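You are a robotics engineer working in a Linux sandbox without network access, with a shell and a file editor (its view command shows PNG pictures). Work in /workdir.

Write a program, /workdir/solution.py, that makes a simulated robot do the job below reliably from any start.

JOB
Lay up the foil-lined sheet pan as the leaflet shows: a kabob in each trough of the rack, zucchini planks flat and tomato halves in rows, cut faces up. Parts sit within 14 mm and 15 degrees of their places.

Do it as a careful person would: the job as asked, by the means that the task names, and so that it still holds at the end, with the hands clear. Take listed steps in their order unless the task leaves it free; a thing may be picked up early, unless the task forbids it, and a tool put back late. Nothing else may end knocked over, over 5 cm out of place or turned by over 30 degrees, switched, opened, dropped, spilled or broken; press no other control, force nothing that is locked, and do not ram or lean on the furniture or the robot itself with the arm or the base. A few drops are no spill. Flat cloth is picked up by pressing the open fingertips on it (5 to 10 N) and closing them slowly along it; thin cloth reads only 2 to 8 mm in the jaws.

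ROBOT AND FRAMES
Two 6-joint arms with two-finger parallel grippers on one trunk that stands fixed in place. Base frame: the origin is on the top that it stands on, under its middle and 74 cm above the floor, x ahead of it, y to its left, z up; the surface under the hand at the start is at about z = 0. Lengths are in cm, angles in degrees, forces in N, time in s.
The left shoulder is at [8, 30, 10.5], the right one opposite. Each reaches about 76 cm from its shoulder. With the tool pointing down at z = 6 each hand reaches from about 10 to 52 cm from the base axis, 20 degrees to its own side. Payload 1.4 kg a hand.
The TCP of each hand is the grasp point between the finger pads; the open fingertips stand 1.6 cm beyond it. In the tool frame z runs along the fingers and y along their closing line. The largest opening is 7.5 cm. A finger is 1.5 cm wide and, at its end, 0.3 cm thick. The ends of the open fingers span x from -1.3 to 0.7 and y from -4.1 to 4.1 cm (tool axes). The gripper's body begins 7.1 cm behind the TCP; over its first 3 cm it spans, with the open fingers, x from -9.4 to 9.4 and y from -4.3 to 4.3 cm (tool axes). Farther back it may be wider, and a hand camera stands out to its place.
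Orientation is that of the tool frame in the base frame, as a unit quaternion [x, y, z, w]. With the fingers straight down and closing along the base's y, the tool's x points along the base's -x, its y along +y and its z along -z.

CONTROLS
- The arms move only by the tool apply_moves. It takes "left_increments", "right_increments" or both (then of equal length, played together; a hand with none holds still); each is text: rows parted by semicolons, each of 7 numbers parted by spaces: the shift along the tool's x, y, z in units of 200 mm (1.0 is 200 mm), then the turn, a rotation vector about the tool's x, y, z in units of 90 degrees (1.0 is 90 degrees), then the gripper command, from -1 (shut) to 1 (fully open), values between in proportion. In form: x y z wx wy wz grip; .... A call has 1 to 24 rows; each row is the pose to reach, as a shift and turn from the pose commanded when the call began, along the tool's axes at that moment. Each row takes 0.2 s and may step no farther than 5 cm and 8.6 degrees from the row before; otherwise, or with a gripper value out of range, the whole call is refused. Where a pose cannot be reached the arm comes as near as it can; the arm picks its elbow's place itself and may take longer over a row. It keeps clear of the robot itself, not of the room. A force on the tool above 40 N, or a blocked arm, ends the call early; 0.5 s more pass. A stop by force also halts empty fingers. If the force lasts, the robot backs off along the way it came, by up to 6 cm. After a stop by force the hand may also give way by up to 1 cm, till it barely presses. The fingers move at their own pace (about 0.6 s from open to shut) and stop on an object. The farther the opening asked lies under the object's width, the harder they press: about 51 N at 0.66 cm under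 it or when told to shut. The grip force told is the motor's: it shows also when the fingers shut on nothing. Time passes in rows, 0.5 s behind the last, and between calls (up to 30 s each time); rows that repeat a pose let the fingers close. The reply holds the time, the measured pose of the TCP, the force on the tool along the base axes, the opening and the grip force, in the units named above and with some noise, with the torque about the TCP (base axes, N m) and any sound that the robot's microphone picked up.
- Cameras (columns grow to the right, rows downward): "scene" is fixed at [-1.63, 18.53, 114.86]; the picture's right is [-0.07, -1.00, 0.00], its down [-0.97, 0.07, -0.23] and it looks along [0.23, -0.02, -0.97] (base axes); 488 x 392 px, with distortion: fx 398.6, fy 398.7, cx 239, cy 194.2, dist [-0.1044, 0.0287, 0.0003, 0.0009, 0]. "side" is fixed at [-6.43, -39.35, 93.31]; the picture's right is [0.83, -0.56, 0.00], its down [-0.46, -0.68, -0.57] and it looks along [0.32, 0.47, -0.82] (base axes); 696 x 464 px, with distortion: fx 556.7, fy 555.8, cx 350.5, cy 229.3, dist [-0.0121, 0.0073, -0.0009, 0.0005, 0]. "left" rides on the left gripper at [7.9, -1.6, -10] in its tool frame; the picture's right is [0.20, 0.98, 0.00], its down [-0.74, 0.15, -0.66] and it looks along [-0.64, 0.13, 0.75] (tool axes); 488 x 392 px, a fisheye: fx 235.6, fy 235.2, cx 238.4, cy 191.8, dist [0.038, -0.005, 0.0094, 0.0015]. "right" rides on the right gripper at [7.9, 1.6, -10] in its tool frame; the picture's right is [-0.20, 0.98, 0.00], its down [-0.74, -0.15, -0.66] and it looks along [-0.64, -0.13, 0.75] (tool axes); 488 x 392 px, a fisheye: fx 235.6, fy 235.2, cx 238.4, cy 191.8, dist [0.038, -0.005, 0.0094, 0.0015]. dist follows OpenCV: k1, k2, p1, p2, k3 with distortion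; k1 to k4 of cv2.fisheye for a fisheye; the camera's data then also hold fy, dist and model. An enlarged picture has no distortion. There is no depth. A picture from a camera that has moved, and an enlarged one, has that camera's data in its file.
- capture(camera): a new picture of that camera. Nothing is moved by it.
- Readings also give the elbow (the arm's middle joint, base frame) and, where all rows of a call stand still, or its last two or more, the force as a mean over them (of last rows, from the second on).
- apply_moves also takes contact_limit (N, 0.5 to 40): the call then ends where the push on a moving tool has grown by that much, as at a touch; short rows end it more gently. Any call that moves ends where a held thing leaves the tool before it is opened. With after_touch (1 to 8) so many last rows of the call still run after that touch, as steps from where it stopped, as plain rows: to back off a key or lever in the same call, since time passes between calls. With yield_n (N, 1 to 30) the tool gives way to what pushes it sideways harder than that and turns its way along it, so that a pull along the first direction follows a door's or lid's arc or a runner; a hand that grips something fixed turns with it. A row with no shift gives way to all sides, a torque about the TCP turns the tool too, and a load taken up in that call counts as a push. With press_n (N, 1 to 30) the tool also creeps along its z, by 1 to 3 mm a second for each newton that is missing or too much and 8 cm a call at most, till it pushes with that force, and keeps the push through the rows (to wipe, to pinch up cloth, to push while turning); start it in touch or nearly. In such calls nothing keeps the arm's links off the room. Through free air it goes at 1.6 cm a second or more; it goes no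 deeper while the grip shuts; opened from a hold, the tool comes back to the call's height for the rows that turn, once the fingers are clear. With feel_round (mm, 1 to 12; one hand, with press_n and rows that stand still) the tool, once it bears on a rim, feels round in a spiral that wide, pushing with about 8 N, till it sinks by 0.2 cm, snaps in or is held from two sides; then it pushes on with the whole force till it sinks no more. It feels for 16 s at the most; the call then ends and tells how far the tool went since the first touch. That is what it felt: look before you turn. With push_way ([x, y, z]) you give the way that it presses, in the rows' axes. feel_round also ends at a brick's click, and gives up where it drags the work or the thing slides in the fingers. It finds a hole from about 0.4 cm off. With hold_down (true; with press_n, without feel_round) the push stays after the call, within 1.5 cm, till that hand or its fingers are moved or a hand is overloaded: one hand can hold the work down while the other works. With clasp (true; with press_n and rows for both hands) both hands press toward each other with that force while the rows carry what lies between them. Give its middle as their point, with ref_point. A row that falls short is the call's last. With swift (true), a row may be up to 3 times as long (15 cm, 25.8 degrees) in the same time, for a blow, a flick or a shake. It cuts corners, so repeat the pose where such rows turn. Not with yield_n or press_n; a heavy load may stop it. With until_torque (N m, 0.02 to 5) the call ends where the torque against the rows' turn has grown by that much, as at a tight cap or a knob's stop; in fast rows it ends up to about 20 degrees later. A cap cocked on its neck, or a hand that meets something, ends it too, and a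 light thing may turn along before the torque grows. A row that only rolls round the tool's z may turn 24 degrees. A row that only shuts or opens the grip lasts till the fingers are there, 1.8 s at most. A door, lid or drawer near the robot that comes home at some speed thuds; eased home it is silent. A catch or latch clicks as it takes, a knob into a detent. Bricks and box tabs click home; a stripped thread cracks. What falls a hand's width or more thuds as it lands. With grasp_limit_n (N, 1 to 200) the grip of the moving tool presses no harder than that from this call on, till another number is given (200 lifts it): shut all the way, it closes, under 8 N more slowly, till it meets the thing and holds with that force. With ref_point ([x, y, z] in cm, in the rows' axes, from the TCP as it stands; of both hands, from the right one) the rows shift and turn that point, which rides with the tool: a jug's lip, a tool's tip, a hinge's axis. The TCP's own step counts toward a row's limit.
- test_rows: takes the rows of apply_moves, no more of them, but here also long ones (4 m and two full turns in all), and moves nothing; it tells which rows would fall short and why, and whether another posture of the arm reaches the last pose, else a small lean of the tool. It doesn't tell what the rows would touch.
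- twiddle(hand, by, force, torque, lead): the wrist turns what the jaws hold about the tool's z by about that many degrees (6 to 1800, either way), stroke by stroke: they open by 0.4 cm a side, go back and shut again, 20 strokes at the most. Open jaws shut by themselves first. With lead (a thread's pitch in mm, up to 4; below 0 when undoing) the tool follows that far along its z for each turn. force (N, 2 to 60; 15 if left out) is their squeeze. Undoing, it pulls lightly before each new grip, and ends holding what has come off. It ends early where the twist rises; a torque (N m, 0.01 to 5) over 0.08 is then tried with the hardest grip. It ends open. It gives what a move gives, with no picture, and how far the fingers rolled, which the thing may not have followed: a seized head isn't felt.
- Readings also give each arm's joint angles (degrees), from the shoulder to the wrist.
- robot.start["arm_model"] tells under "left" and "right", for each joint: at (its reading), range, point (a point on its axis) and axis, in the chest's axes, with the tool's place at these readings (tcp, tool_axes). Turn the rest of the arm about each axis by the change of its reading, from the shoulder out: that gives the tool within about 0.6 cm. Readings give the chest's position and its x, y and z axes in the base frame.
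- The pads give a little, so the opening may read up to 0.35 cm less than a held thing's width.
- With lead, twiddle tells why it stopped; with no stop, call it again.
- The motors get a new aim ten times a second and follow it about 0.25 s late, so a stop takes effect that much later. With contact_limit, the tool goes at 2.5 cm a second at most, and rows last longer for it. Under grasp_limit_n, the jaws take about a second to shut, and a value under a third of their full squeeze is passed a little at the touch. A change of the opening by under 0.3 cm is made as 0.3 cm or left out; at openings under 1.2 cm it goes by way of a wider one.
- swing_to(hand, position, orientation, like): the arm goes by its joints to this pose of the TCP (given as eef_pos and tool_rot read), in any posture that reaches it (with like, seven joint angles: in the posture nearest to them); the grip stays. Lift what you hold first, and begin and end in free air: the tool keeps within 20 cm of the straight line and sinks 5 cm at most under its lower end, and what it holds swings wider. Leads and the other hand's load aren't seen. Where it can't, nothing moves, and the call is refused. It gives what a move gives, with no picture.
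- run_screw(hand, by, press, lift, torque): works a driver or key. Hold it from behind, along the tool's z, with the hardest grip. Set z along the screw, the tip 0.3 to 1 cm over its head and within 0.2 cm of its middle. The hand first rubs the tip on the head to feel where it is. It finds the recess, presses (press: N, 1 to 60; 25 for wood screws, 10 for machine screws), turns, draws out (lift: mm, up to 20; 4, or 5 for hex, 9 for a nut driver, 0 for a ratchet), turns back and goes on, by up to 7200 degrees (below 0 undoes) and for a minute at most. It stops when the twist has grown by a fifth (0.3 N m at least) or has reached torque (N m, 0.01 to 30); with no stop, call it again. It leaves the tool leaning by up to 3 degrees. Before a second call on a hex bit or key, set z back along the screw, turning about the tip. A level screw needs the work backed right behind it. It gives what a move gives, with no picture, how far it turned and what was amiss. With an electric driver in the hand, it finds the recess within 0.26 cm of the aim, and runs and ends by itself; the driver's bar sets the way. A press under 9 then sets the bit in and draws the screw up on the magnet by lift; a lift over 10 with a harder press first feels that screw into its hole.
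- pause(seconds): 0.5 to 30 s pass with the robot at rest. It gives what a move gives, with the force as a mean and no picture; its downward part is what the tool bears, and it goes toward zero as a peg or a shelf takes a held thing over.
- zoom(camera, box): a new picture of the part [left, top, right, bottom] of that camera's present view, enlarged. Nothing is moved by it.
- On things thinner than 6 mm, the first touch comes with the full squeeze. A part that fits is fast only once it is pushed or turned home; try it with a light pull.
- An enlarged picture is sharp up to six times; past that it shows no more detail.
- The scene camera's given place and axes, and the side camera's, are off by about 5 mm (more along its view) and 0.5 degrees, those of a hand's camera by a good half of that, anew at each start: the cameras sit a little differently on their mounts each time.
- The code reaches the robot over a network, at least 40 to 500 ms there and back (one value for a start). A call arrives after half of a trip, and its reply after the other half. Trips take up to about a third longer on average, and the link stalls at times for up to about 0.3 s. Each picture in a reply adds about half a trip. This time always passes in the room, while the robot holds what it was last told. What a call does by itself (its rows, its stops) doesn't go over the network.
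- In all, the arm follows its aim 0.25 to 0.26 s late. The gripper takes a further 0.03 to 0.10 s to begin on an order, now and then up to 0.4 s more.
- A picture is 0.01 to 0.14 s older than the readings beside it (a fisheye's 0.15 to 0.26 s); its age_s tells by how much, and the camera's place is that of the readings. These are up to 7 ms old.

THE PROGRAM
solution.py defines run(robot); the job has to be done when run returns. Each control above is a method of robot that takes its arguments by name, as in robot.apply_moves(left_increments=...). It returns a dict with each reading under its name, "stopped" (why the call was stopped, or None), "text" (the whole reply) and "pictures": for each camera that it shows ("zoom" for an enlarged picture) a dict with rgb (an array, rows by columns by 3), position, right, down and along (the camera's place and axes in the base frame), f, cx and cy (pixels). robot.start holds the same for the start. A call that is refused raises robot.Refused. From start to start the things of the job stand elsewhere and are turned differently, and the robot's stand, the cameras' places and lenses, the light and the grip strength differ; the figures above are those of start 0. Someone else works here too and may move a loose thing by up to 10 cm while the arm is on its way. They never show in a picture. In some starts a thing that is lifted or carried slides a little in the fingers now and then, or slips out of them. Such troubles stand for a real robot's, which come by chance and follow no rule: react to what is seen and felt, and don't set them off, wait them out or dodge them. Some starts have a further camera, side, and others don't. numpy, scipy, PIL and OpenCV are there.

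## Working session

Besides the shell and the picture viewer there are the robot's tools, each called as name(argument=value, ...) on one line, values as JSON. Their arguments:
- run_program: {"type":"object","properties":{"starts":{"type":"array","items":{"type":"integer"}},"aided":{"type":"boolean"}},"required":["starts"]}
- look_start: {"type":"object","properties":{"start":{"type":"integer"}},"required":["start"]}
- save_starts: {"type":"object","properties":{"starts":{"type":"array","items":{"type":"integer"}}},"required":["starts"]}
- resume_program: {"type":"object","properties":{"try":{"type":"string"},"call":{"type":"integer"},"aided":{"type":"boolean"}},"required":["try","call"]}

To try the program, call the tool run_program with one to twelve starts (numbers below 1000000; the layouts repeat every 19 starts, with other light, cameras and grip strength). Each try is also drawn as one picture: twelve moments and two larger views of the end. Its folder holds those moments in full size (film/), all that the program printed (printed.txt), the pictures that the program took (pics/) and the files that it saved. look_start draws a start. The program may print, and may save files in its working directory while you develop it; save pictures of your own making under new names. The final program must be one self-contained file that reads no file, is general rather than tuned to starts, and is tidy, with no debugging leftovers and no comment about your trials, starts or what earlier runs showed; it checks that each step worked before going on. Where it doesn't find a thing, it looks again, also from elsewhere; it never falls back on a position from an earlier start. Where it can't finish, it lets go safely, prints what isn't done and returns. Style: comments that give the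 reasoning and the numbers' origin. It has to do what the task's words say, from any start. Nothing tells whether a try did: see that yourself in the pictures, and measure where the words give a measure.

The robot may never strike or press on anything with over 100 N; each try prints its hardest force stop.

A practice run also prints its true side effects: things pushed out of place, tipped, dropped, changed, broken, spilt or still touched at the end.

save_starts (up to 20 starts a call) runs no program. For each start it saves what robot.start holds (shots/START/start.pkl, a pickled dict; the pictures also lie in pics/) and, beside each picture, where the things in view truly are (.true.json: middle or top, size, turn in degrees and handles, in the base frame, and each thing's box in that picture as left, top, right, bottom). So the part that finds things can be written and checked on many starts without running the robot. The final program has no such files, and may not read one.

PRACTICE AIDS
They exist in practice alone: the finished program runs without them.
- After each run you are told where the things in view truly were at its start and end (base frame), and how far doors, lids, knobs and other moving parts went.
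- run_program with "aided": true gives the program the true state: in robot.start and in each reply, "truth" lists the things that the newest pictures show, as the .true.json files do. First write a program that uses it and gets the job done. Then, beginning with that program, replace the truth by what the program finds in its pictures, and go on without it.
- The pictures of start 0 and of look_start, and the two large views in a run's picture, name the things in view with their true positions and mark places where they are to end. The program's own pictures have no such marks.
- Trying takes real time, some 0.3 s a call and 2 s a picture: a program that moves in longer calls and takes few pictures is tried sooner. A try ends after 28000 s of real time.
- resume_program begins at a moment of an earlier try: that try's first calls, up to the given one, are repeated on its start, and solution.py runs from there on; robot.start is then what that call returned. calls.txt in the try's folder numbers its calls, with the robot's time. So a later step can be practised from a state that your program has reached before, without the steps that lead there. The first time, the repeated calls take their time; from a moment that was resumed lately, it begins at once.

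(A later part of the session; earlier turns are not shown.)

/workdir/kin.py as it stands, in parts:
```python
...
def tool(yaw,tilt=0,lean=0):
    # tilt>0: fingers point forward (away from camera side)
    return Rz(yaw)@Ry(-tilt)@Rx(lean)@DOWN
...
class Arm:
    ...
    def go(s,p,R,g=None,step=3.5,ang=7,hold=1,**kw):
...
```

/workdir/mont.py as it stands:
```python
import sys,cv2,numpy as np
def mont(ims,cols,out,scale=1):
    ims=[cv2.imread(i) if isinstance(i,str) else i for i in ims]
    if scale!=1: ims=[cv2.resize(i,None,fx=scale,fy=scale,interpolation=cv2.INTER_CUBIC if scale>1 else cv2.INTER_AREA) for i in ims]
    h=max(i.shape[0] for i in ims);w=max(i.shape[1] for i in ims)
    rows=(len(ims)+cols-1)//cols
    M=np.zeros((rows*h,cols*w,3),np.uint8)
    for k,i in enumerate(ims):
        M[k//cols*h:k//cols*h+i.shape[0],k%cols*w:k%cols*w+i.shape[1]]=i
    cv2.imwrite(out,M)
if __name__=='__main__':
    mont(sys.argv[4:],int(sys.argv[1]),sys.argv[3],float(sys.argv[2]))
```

View /workdir/v/a.png

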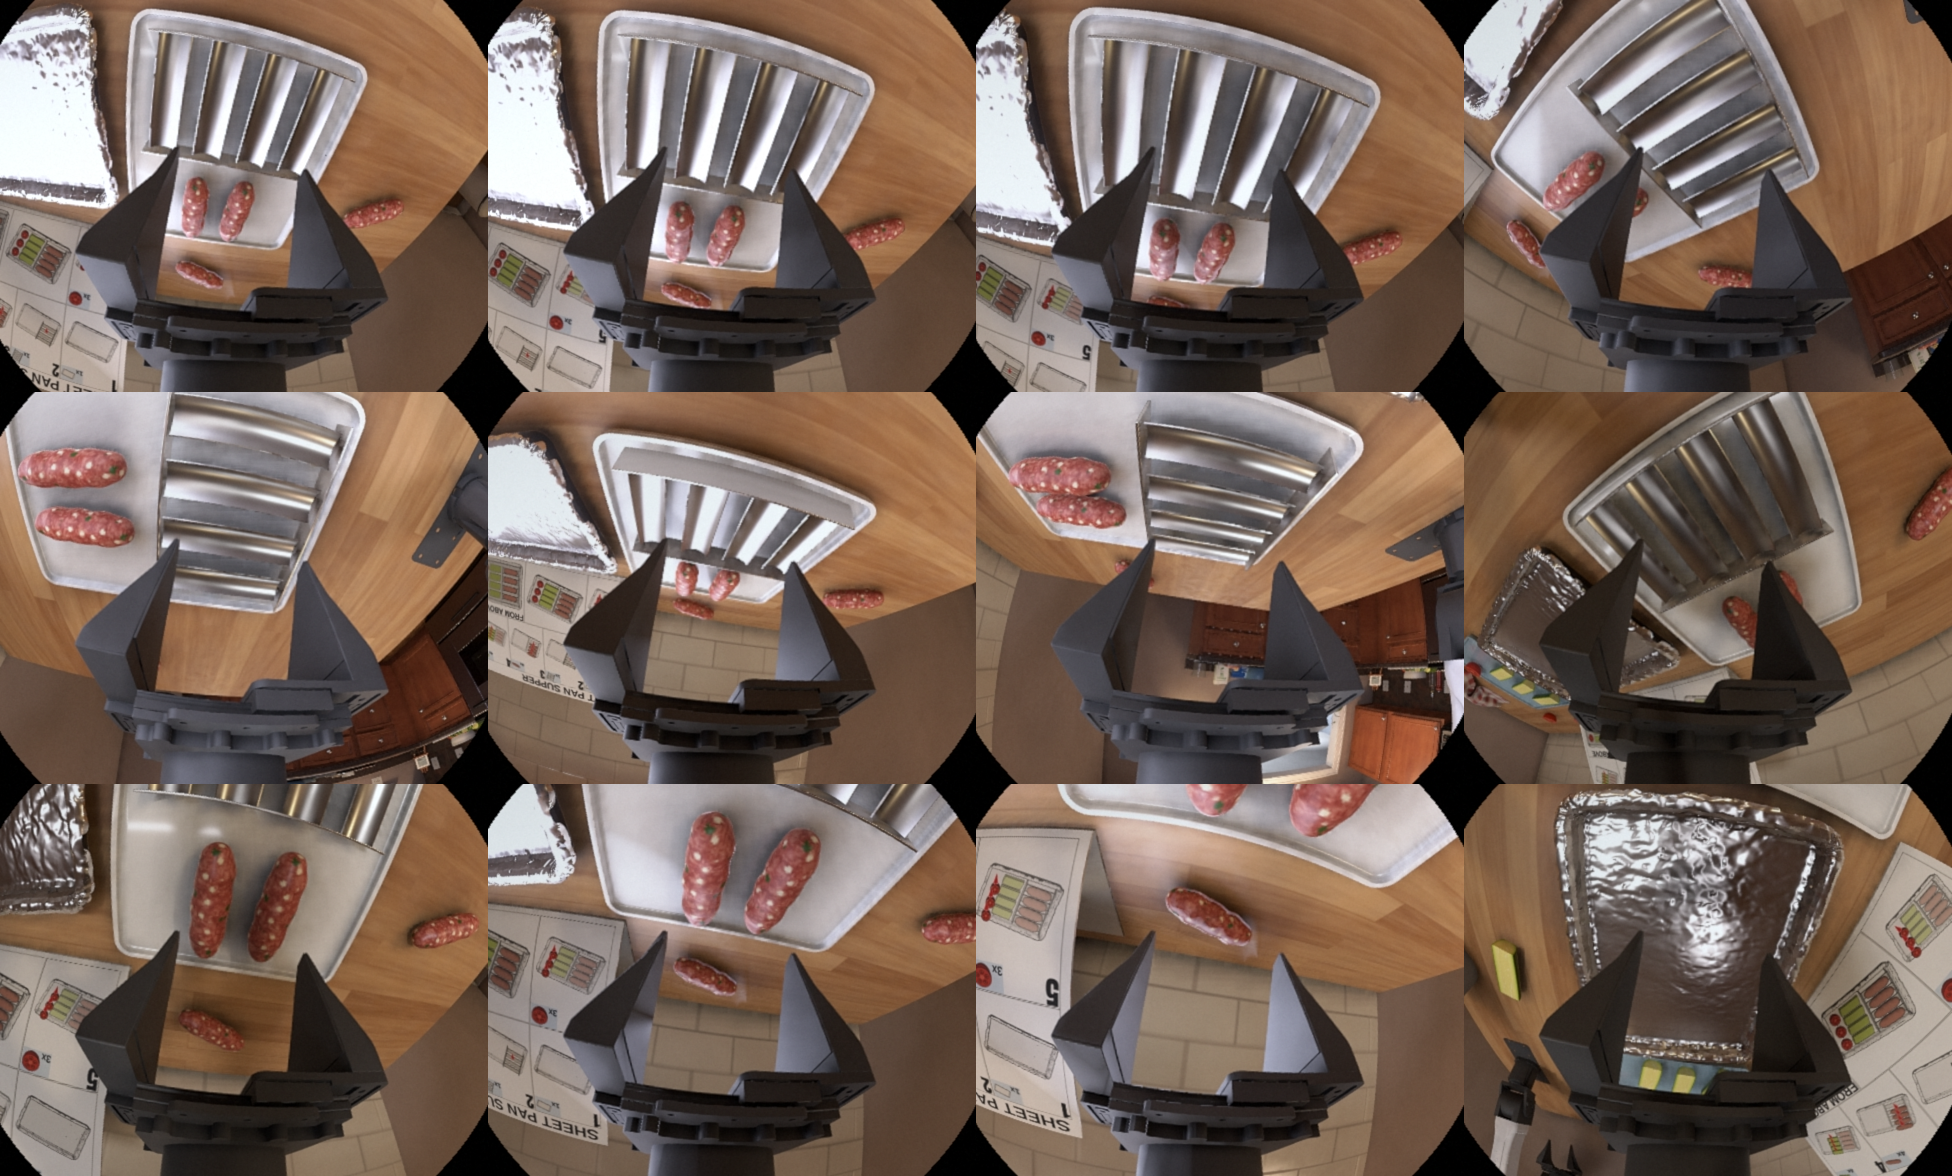

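View /workdir/v/b.png

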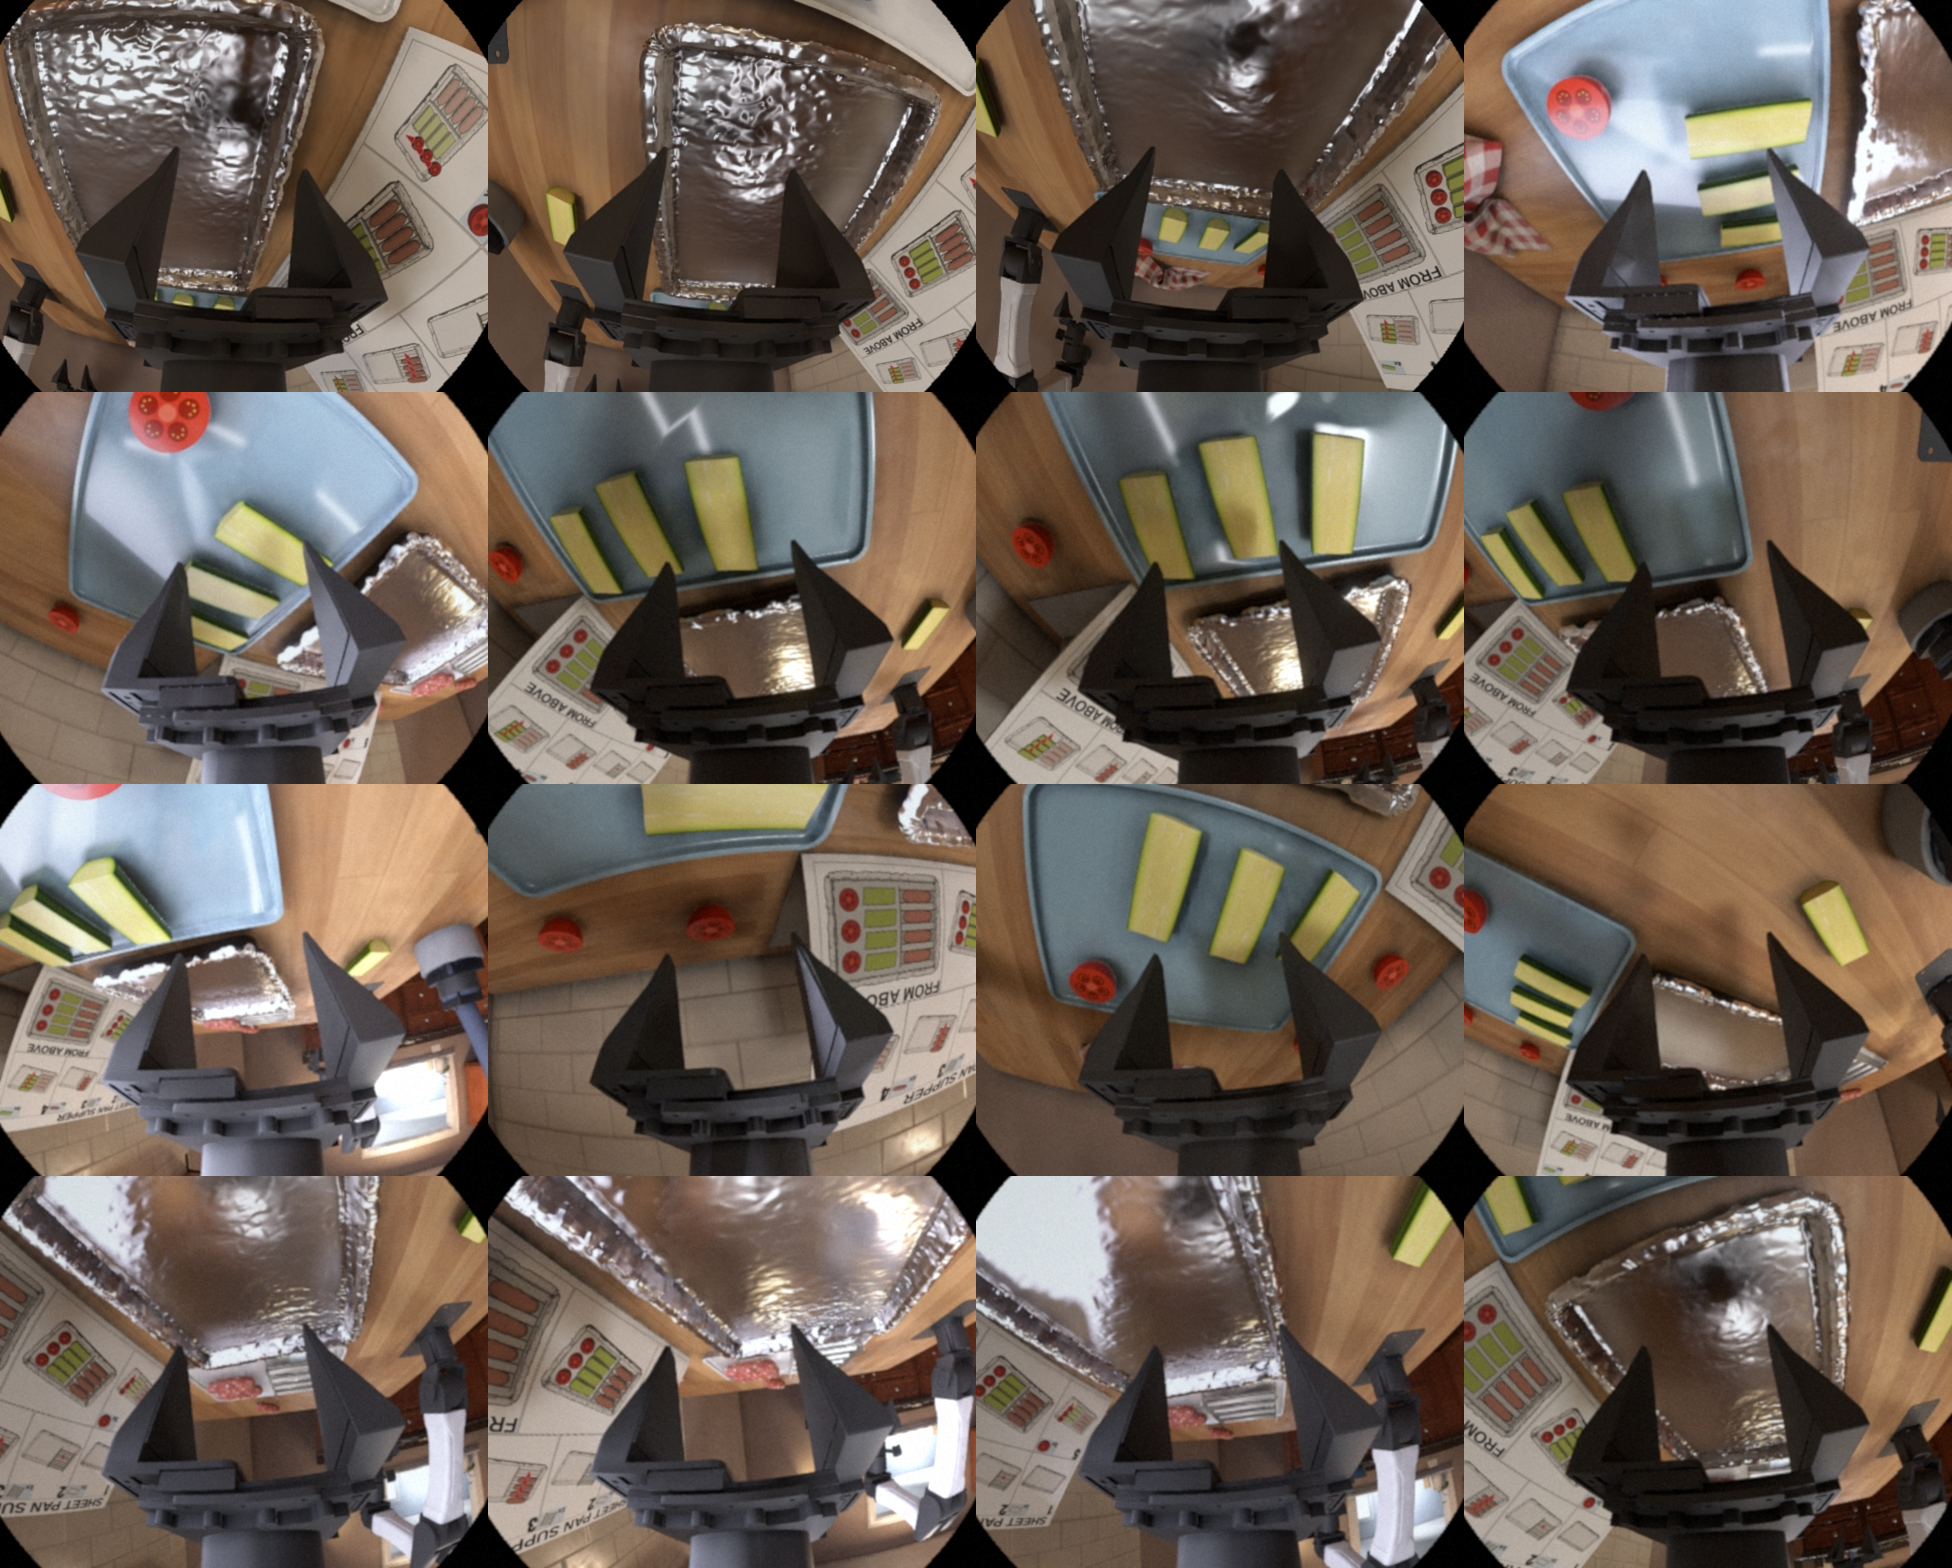

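View /workdir/v/c.png

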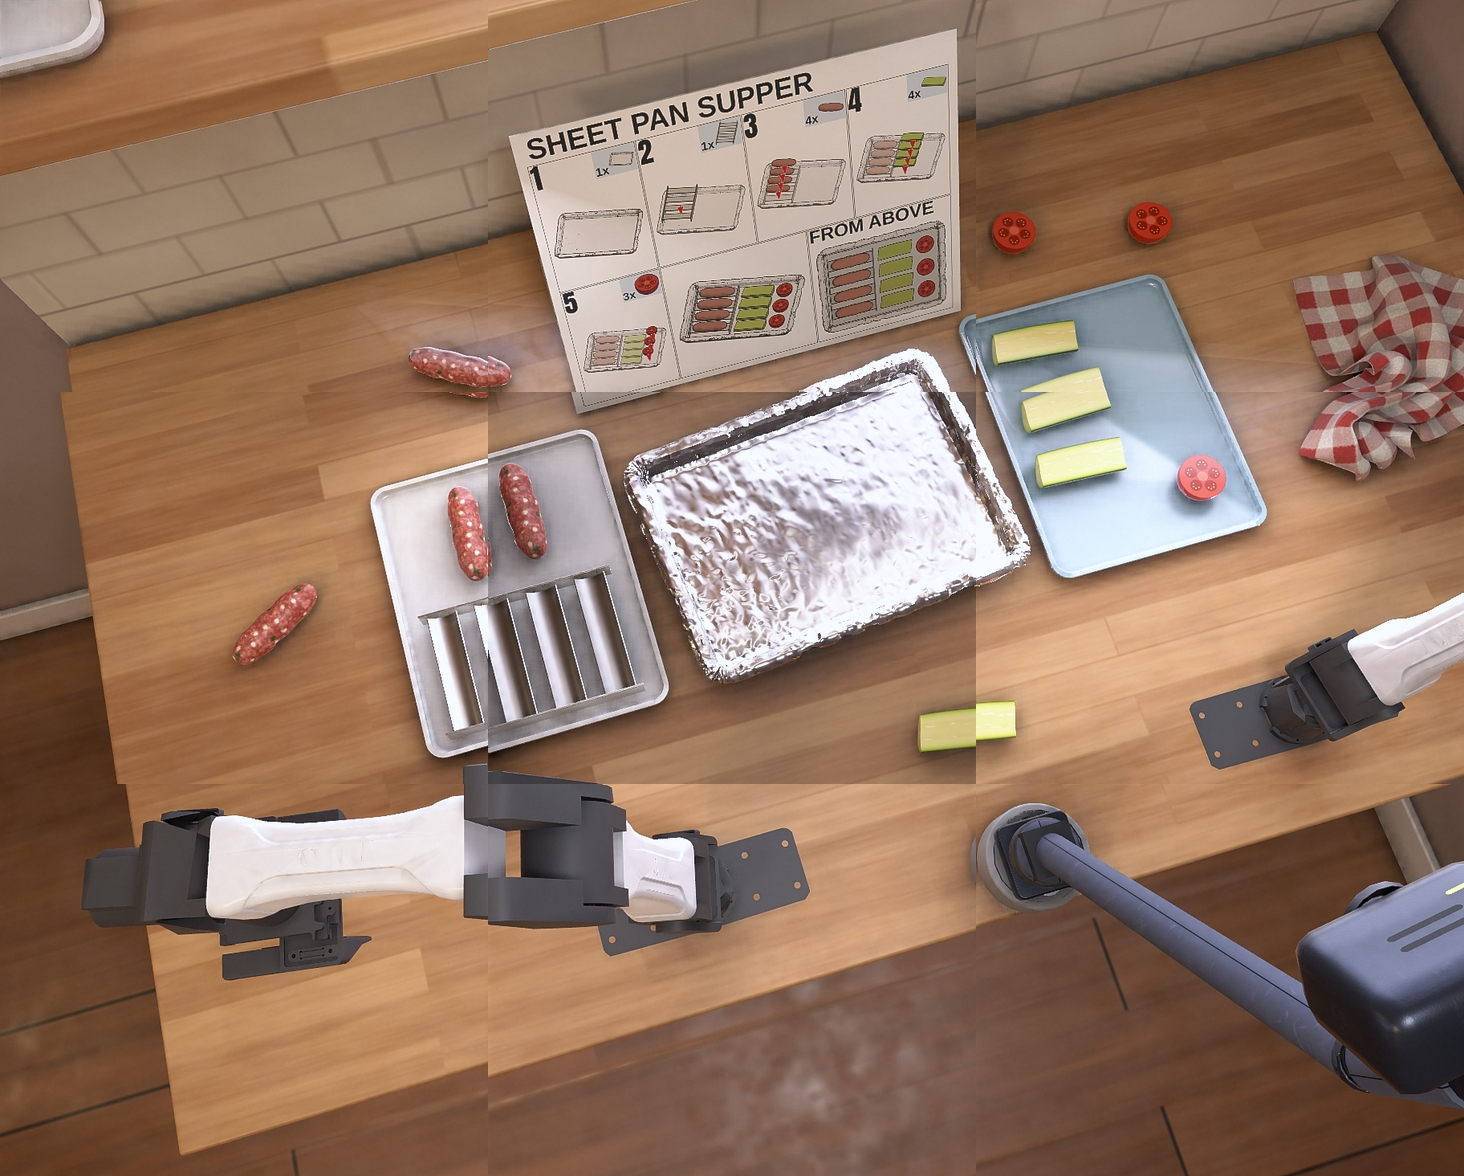

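```bash
cd /workdir; cat > cam.py <<'E'
import numpy as np, cv2
from kin import *
class Cam:
    def __init__(s,p):
        s.rgb=p['rgb'];s.P=np.array(p['position'],float)
        R=np.array([p['right'],p['down'],p['along']],float).T
        u,_,v=np.linalg.svd(R); s.R=u@v
        s.f=np.array([p['f'],p.get('fy',p['f'])]);s.c=np.array([p['cx'],p['cy']])
        s.model=p.get('model'); s.d=p.get('dist')
    def moved(s,R,P):
        import copy
        c=copy.copy(s);c.R=R;c.P=P;return c
    def proj(s,X):
        q=(np.asarray(X,float)-s.P)@s.R
        if s.model=='fisheye':
            r=np.hypot(q[...,0],q[...,1])+1e-9;t=np.arctan2(r,q[...,2]);k=s.d;t2=t*t
            td=t*(1+t2*(k[0]+t2*(k[1]+t2*(k[2]+t2*k[3]))))
            m=q[...,:2]*(td/r)[...,None]
        else:
            m=q[...,:2]/np.maximum(q[...,2:],1e-3)
            if s.model=='radial':
                k=s.d;x,y=m[...,0],m[...,1];r2=x*x+y*y;g=1+r2*(k[0]+r2*(k[1]+r2*k[4]))
                m=np.stack([x*g+2*k[2]*x*y+k[3]*(r2+2*x*x),y*g+k[2]*(r2+2*y*y)+2*k[3]*x*y],-1)
        return m*s.f+s.c
    def ray(s,uv):
        m=(np.asarray(uv,float)-s.c)/s.f
        if s.model=='fisheye':
            td=np.linalg.norm(m,axis=-1)+1e-9;t=td.copy();k=s.d
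            for _ in range(8):
                t2=t*t;t=t-(t*(1+t2*(k[0]+t2*(k[1]+t2*(k[2]+t2*k[3]))))-td)/(1+t2*(3*k[0]+t2*(5*k[1]+t2*(7*k[2]+9*t2*k[3]))))
            q=np.concatenate([m*(np.sin(t)/td)[...,None],np.cos(t)[...,None]],-1)
        else:
            if s.model=='radial':
                m=cv2.undistortPoints(m.reshape(-1,1,2),np.eye(3),np.array(s.d,float)).reshape(m.shape)
            q=np.concatenate([m,np.ones_like(m[...,:1])],-1)
        return q@s.R.T
    def onz(s,uv,z):
        r=s.ray(uv);return s.P+r*((z-s.P[2])/r[...,2])[...,None]
    def ortho(s,x0,x1,y0,y1,res,z=0,img=None):
        X,Y=np.meshgrid(np.arange(x1,x0,-res),np.arange(y1,y0,-res),indexing='ij')
        uv=s.proj(np.stack([X,Y,np.full_like(X,z)],-1)).astype(np.float32)
        img=s.rgb if img is None else img
        ok=(uv[...,0]>=0)&(uv[...,0]<=img.shape[1]-1)&(uv[...,1]>=0)&(uv[...,1]<=img.shape[0]-1)
        return cv2.remap(img,uv[...,0],uv[...,1],cv2.INTER_LINEAR),ok
E
cat > a1.py <<'E'
import pickle,sys
from cam import *
from mont import mont
log=pickle.load(open('runs/006_start14/log.pkl','rb'))
print(list(log[10][1]), log[10][1]['truth'][:2])
box=(0,80,-60,80,.1)
O=np.zeros((800,1400,3),np.uint8)
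for k,r in log:
    if k=='zoom':
        o,ok=Cam(r['pictures']['zoom']).ortho(*box); O[ok]=o[ok]
ims=[O]
for i in (18,21,28,33):
    k,r=log[i];o,ok=Cam(r['pictures'][k]).ortho(*box);ims.append(o);
    ims.append((o//2+O//2))
mont([i[...,::-1] for i in ims[1:]],2,'v/a.png',.65)
E
python3 a1.py
```

```text
['stopped', 'text', 'time_s', 'left_eef_pos', 'left_tool_rot', 'left_wrist_force', 'left_mean force', 'left_torque', 'left_grip_width', 'left_gripper_force', 'left_joint angles', 'left_elbow', 'right_eef_pos', 'right_tool_rot', 'right_wrist_force', 'right_mean force', 'right_torque', 'right_grip_width', 'right_gripper_force', 'right_joint angles', 'right_elbow', "left joints allow a turn about the tool's z of", 'chest position', 'chest axes', 'truth', 'pictures', 'taken'] [{'name': 'foil-lined sheet pan', 'centre': [37.6, 8.1, 1.2], 'size': [23.1, 32.6, 2.4], 'yaw': 6.0, 'tilt': 0, 'foot_top_z': [0.0, 2.4]}, {'name': 'kabob rack', 'centre': [31.6, 39.2, 1.7], 'size': [12.4, 18.8, 2.6], 'yaw': 1.0, 'tilt': 0, 'foot_top_z': [0.4, 3.0]}]
```

View /workdir/v/a.png

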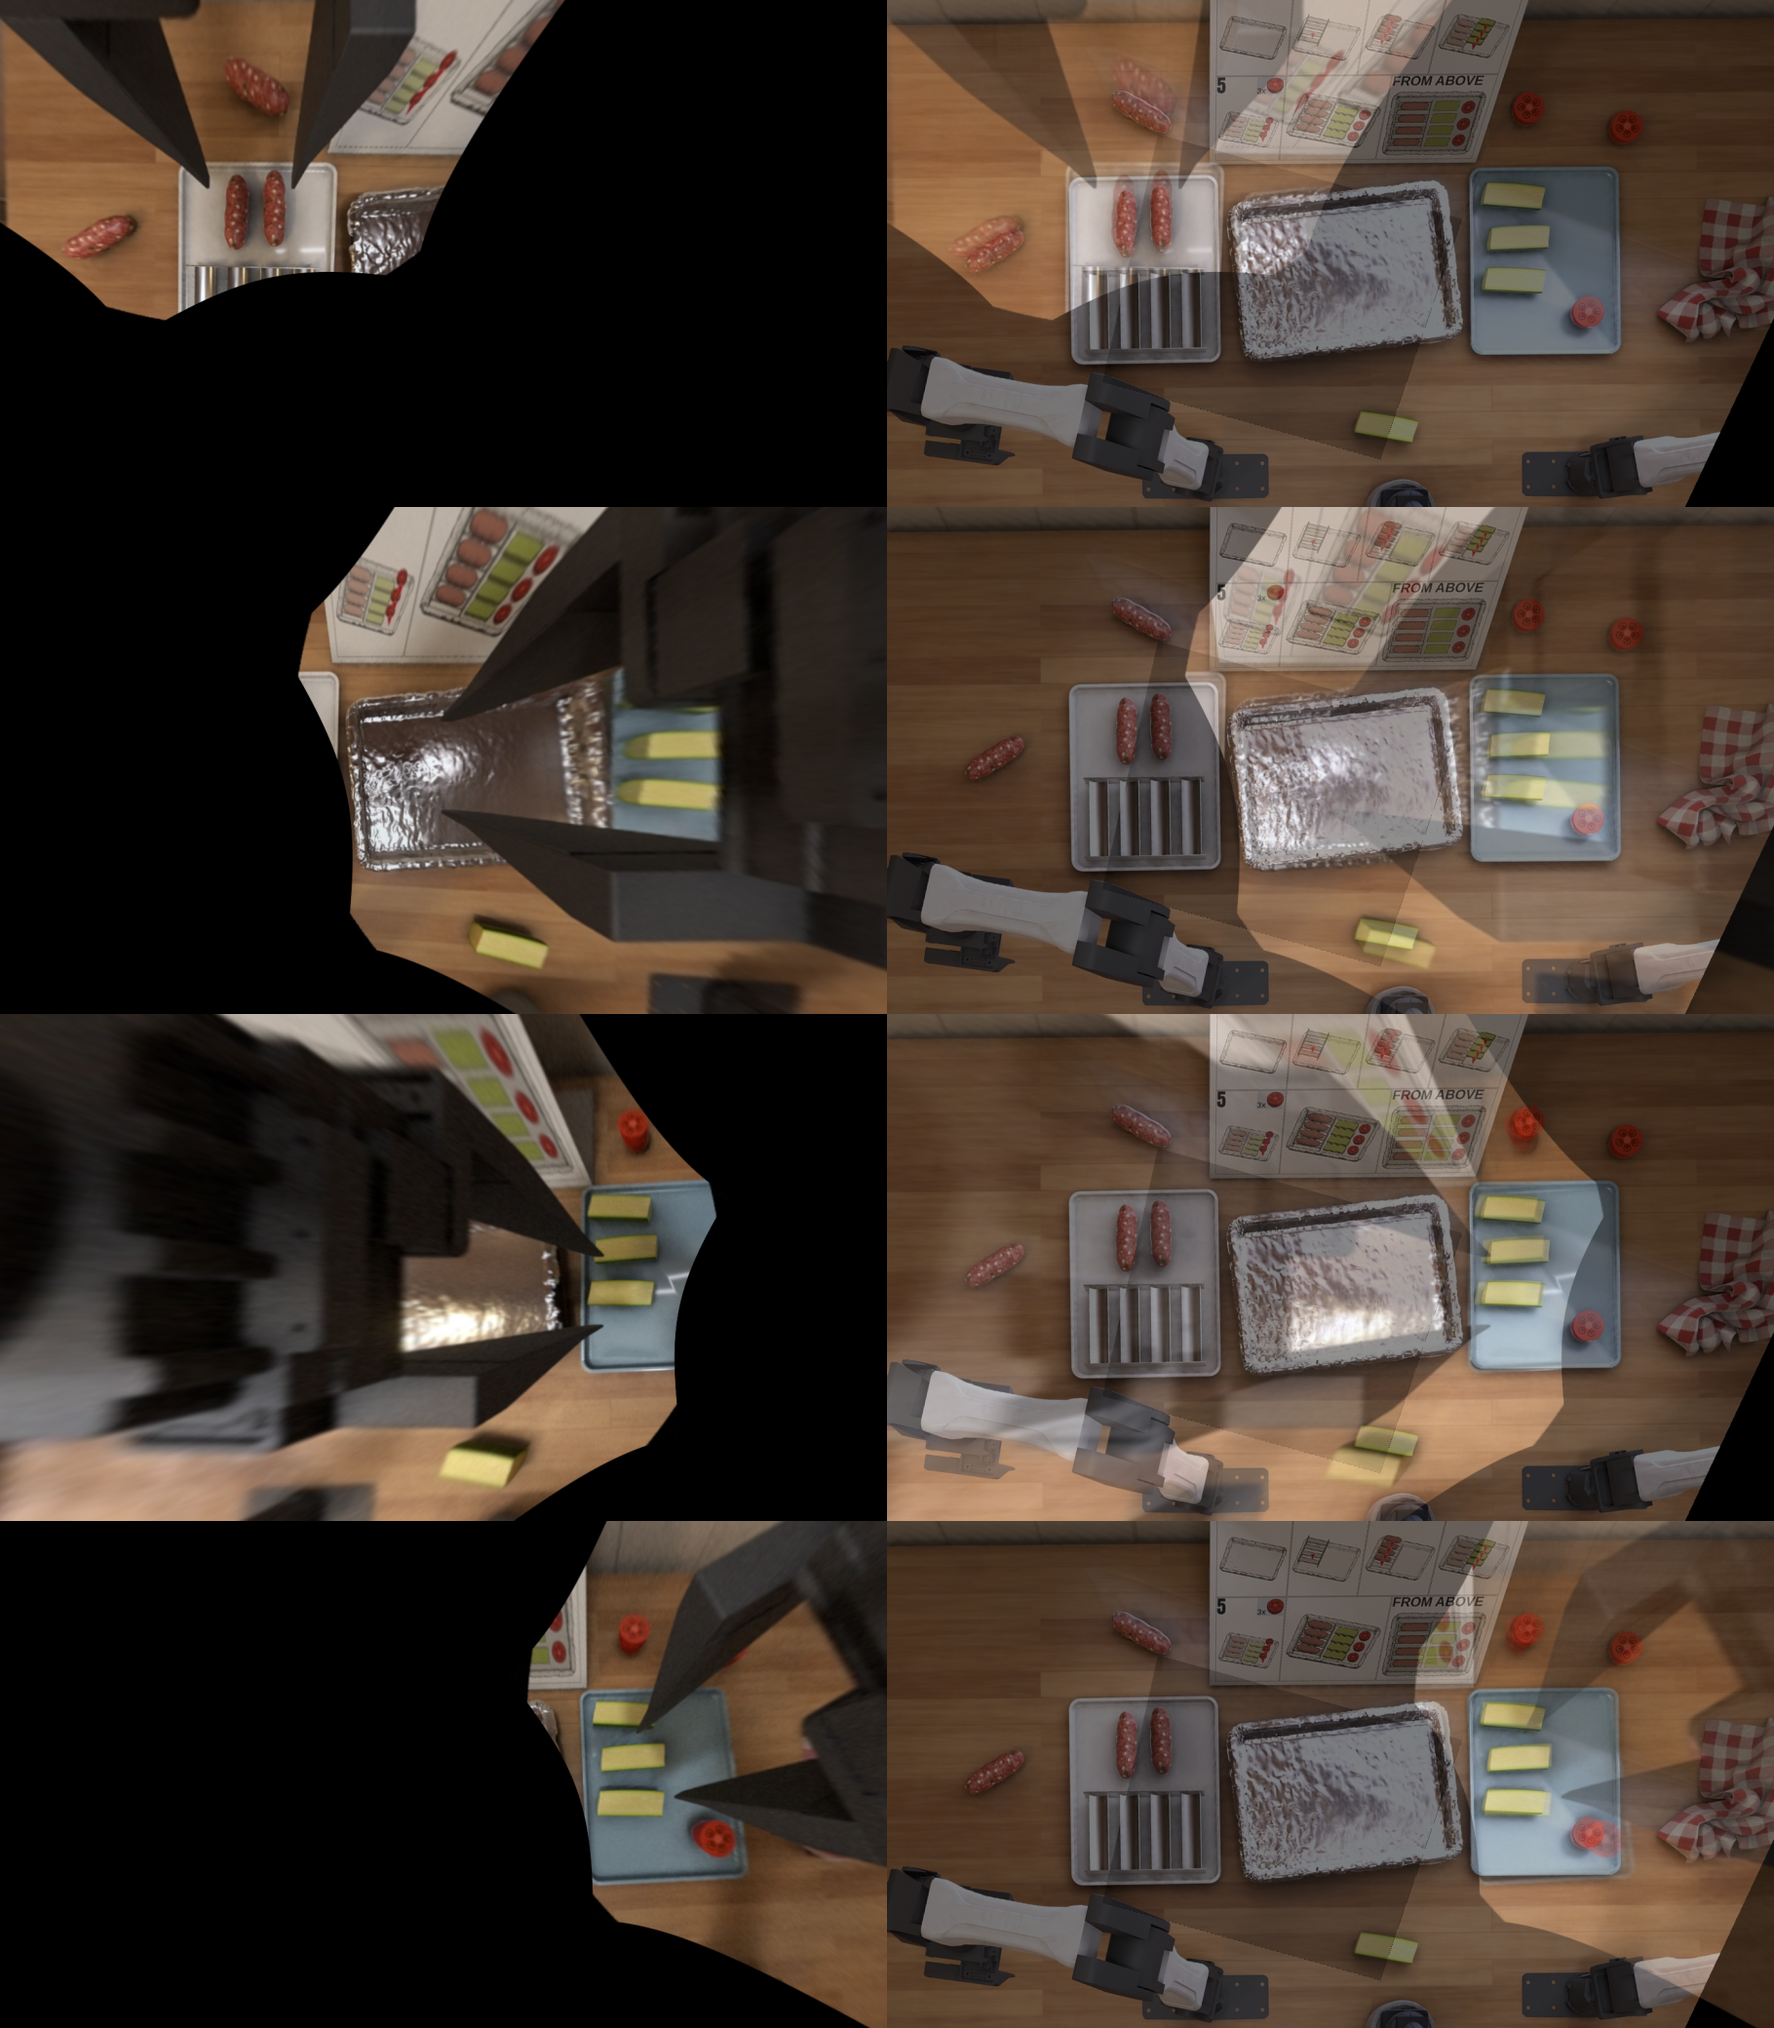

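```bash
cd /workdir; cat > e2.py <<'E'
import pickle,time
def run(robot):
    L=Arm(robot,'left');Rr=Arm(robot,'right')
    log=[]
    T=robot.start['truth']
    def z(cam,c,P,h):
        u,v=Cam(c['pictures'][cam]).proj(P)
        r=robot.zoom(camera=cam,box=[int(max(0,u-h)),int(max(0,v-h*.8)),int(min(488,u+h)),int(min(392,v+h*.8))])
        log.append(('zoom',r))
    rack=np.array([31.6,39.2,1.7])
    L.go([20,39.2,12],tool(0,30))
    L.go([24,39.2,5.5],tool(0,55))
    c=robot.capture(camera='left'); z('left',c,rack,120)
    L.go([31.6,39.2,8],tool(0,0))
    L.go([31.6,36.8,5],tool(0,0),g=.25)
    c=robot.capture(camera='left'); z('left',c,rack,120)
    L.go([31.6,36.8,9],tool(0,0),g=.25)
    L.go([31.6,50,9],tool(90,0),g=1)
    L.go([40,52,6],tool(40,40),g=1)
    c=robot.capture(camera='left'); z('left',c,[41.4,62.8,1.5],70)
    L.go([31.6,50,9],tool(0,0),g=-1)
    L.go([38,30,12],tool(0,0),g=-1)
    c=robot.capture(camera='left'); z('left',c,L.p,90)
    Rr.go([30,-20,8],tool(70,30))
    Rr.go([36.1,-25,5],tool(90,50))
    c=robot.capture(camera='right'); z('right',c,[36.1,-18.4,1.3],70)
    Rr.go([31,-22,7],tool(0,40))
    Rr.go([31,-18.4,5],tool(0,45))
    c=robot.capture(camera='right'); z('right',c,[36.1,-18.4,1.3],80)
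    Rr.go([36.1,-16.4,7],tool(90,0))
    c=robot.capture(camera='right'); z('right',c,[36.1,-18.4,1.3],90)
    Rr.go([45,-36,9],tool(0,30))
    Rr.go([57,-36,5],tool(0,60))
    c=robot.capture(camera='right'); z('right',c,[59.9,-36,1.2],45)
    Rr.go([45,-30,10],tool(0,40))
    Rr.go([43,-2,20],tool(70,80))
    L.go([38,30,20],tool(-45,45),g=1)
    L.go([40,16,20],tool(-90,60),g=1)
    c=robot.capture(camera='left'); z('left',c,Rr.p,70)
    c=robot.capture(camera='scene'); z('scene',c,Rr.p+[0,-5,0],45);z('scene',c,L.p+[0,5,0],45)
    c=robot.capture(camera='side'); z('side',c,Rr.p+[0,-5,0],60);z('side',c,L.p+[0,5,0],60)
    pickle.dump(log,open('log.pkl','wb'))
E
(cat kin.py; grep -v "^from kin" cam.py; cat e2.py) > solution.py
```

```text
(no output)
```

run_program(starts=[14])

```text
start 14: the program crashed; ended at 0 s after 0 calls; force stops 0; side effects: none; picture: runs/007_start14/film.png
truly, at the start (base frame, cm): foil-lined sheet pan middle [37.6, 8.1, 1.2], turned 6.0 degrees; kabob rack middle [31.6, 39.2, 1.7], turned 1.0 degrees; shaped beef kabob middle [41.4, 62.8, 1.5], turned -58.0 degrees; zucchini plank middle [13.5, 1.7, 0.9], turned -101.0 degrees; shaped beef kabob middle [45.3, 42.1, 1.9], turned -1.0 degrees; zucchini plank middle [36.1, -18.4, 1.3], turned -93.0 degrees; shaped beef kabob middle [46.0, 36.7, 1.9], turned 3.0 degrees; zucchini plank middle [42.7, -19.2, 1.3], turned -88.0 degrees; shaped beef kabob middle [63.1, 39.7, 1.5], turned -120.0 degrees; zucchini plank middle [49.3, -18.4, 1.3], turned -95.0 degrees; tomato half middle [30.9, -29.5, 1.6], turned -90.0 degrees; tomato half middle [62.9, -20.8, 1.2], turned 15.0 degrees; tomato half middle [59.9, -36.0, 1.2], turned 34.0 degrees; vegetable platter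 middle [39.4, -23.5, 0.6], turned -90.0 degrees; meat platter middle [38.4, 39.3, 0.6], turned -89.0 degrees; checked tea towel middle [35.6, -54.0, 1.8], its own corners [[32.6, -46.0, 0.1], [26.8, -51.8, 1.8], [42.5, -64.5, 0.1], [49.5, -49.7, 0.1]], 33% lying open
truly, at the end (base frame, cm): foil-lined sheet pan middle [37.6, 8.1, 1.2], turned 6.0 degrees; kabob rack middle [31.6, 39.2, 1.7], turned 1.0 degrees; shaped beef kabob middle [41.4, 62.8, 1.5], turned -58.0 degrees; zucchini plank middle [13.5, 1.7, 0.9], turned -101.0 degrees; shaped beef kabob middle [45.3, 42.1, 1.9], turned -1.0 degrees; zucchini plank middle [36.1, -18.4, 1.3], turned -93.0 degrees; shaped beef kabob middle [46.0, 36.7, 1.9], turned 3.0 degrees; zucchini plank middle [42.7, -19.2, 1.3], turned -88.0 degrees; shaped beef kabob middle [63.1, 39.7, 1.5], turned -120.0 degrees; zucchini plank middle [49.3, -18.4, 1.3], turned -95.0 degrees; tomato half middle [30.9, -29.5, 1.6], turned -90.0 degrees; tomato half middle [62.9, -20.8, 1.2], turned 15.0 degrees; tomato half middle [59.9, -36.0, 1.2], turned 34.0 degrees; vegetable platter middle [39.4, -23.5, 0.6], turned -90.0 degrees; meat platter middle [38.4, 39.3, 0.6], turned -89.0 degrees; checked tea towel middle [35.6, -54.0, 1.8], its own corners [[32.6, -46.0, 0.1], [26.8, -51.8, 1.8], [42.5, -64.5, 0.1], [49.5, -49.7, 0.1]], 33% lying open
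Traceback (most recent call last):
  File "solution.py", line 99, in run
    T=robot.start['truth']
      ~~~~~~~~~~~^^^^^^^^^
KeyError: 'truth'
```

```bash
cd /workdir; d=$(ls -d runs/*_start14 | tail -1); python3 mont.py 4 1 v/a.png $d/pics/*zoom.png
```

```text
[ WARN:0@0.015] global loadsave.cpp:275 findDecoder imread_('runs/007_start14/pics/*zoom.png'): can't open/read file: check file path/integrity
Traceback (most recent call last):
  File "/workdir/mont.py", line 12, in <module>
    mont(sys.argv[4:],int(sys.argv[1]),sys.argv[3],float(sys.argv[2]))
    ~~~~^^^^^^^^^^^^^^^^^^^^^^^^^^^^^^^^^^^^^^^^^^^^^^^^^^^^^^^^^^^^^^
  File "/workdir/mont.py", line 5, in mont
    h=max(i.shape[0] for i in ims);w=max(i.shape[1] for i in ims)
  File "/workdir/mont.py", line 5, in <genexpr>
    h=max(i.shape[0] for i in ims);w=max(i.shape[1] for i in ims)
          ^^^^^^^
AttributeError: 'NoneType' object has no attribute 'shape'
```

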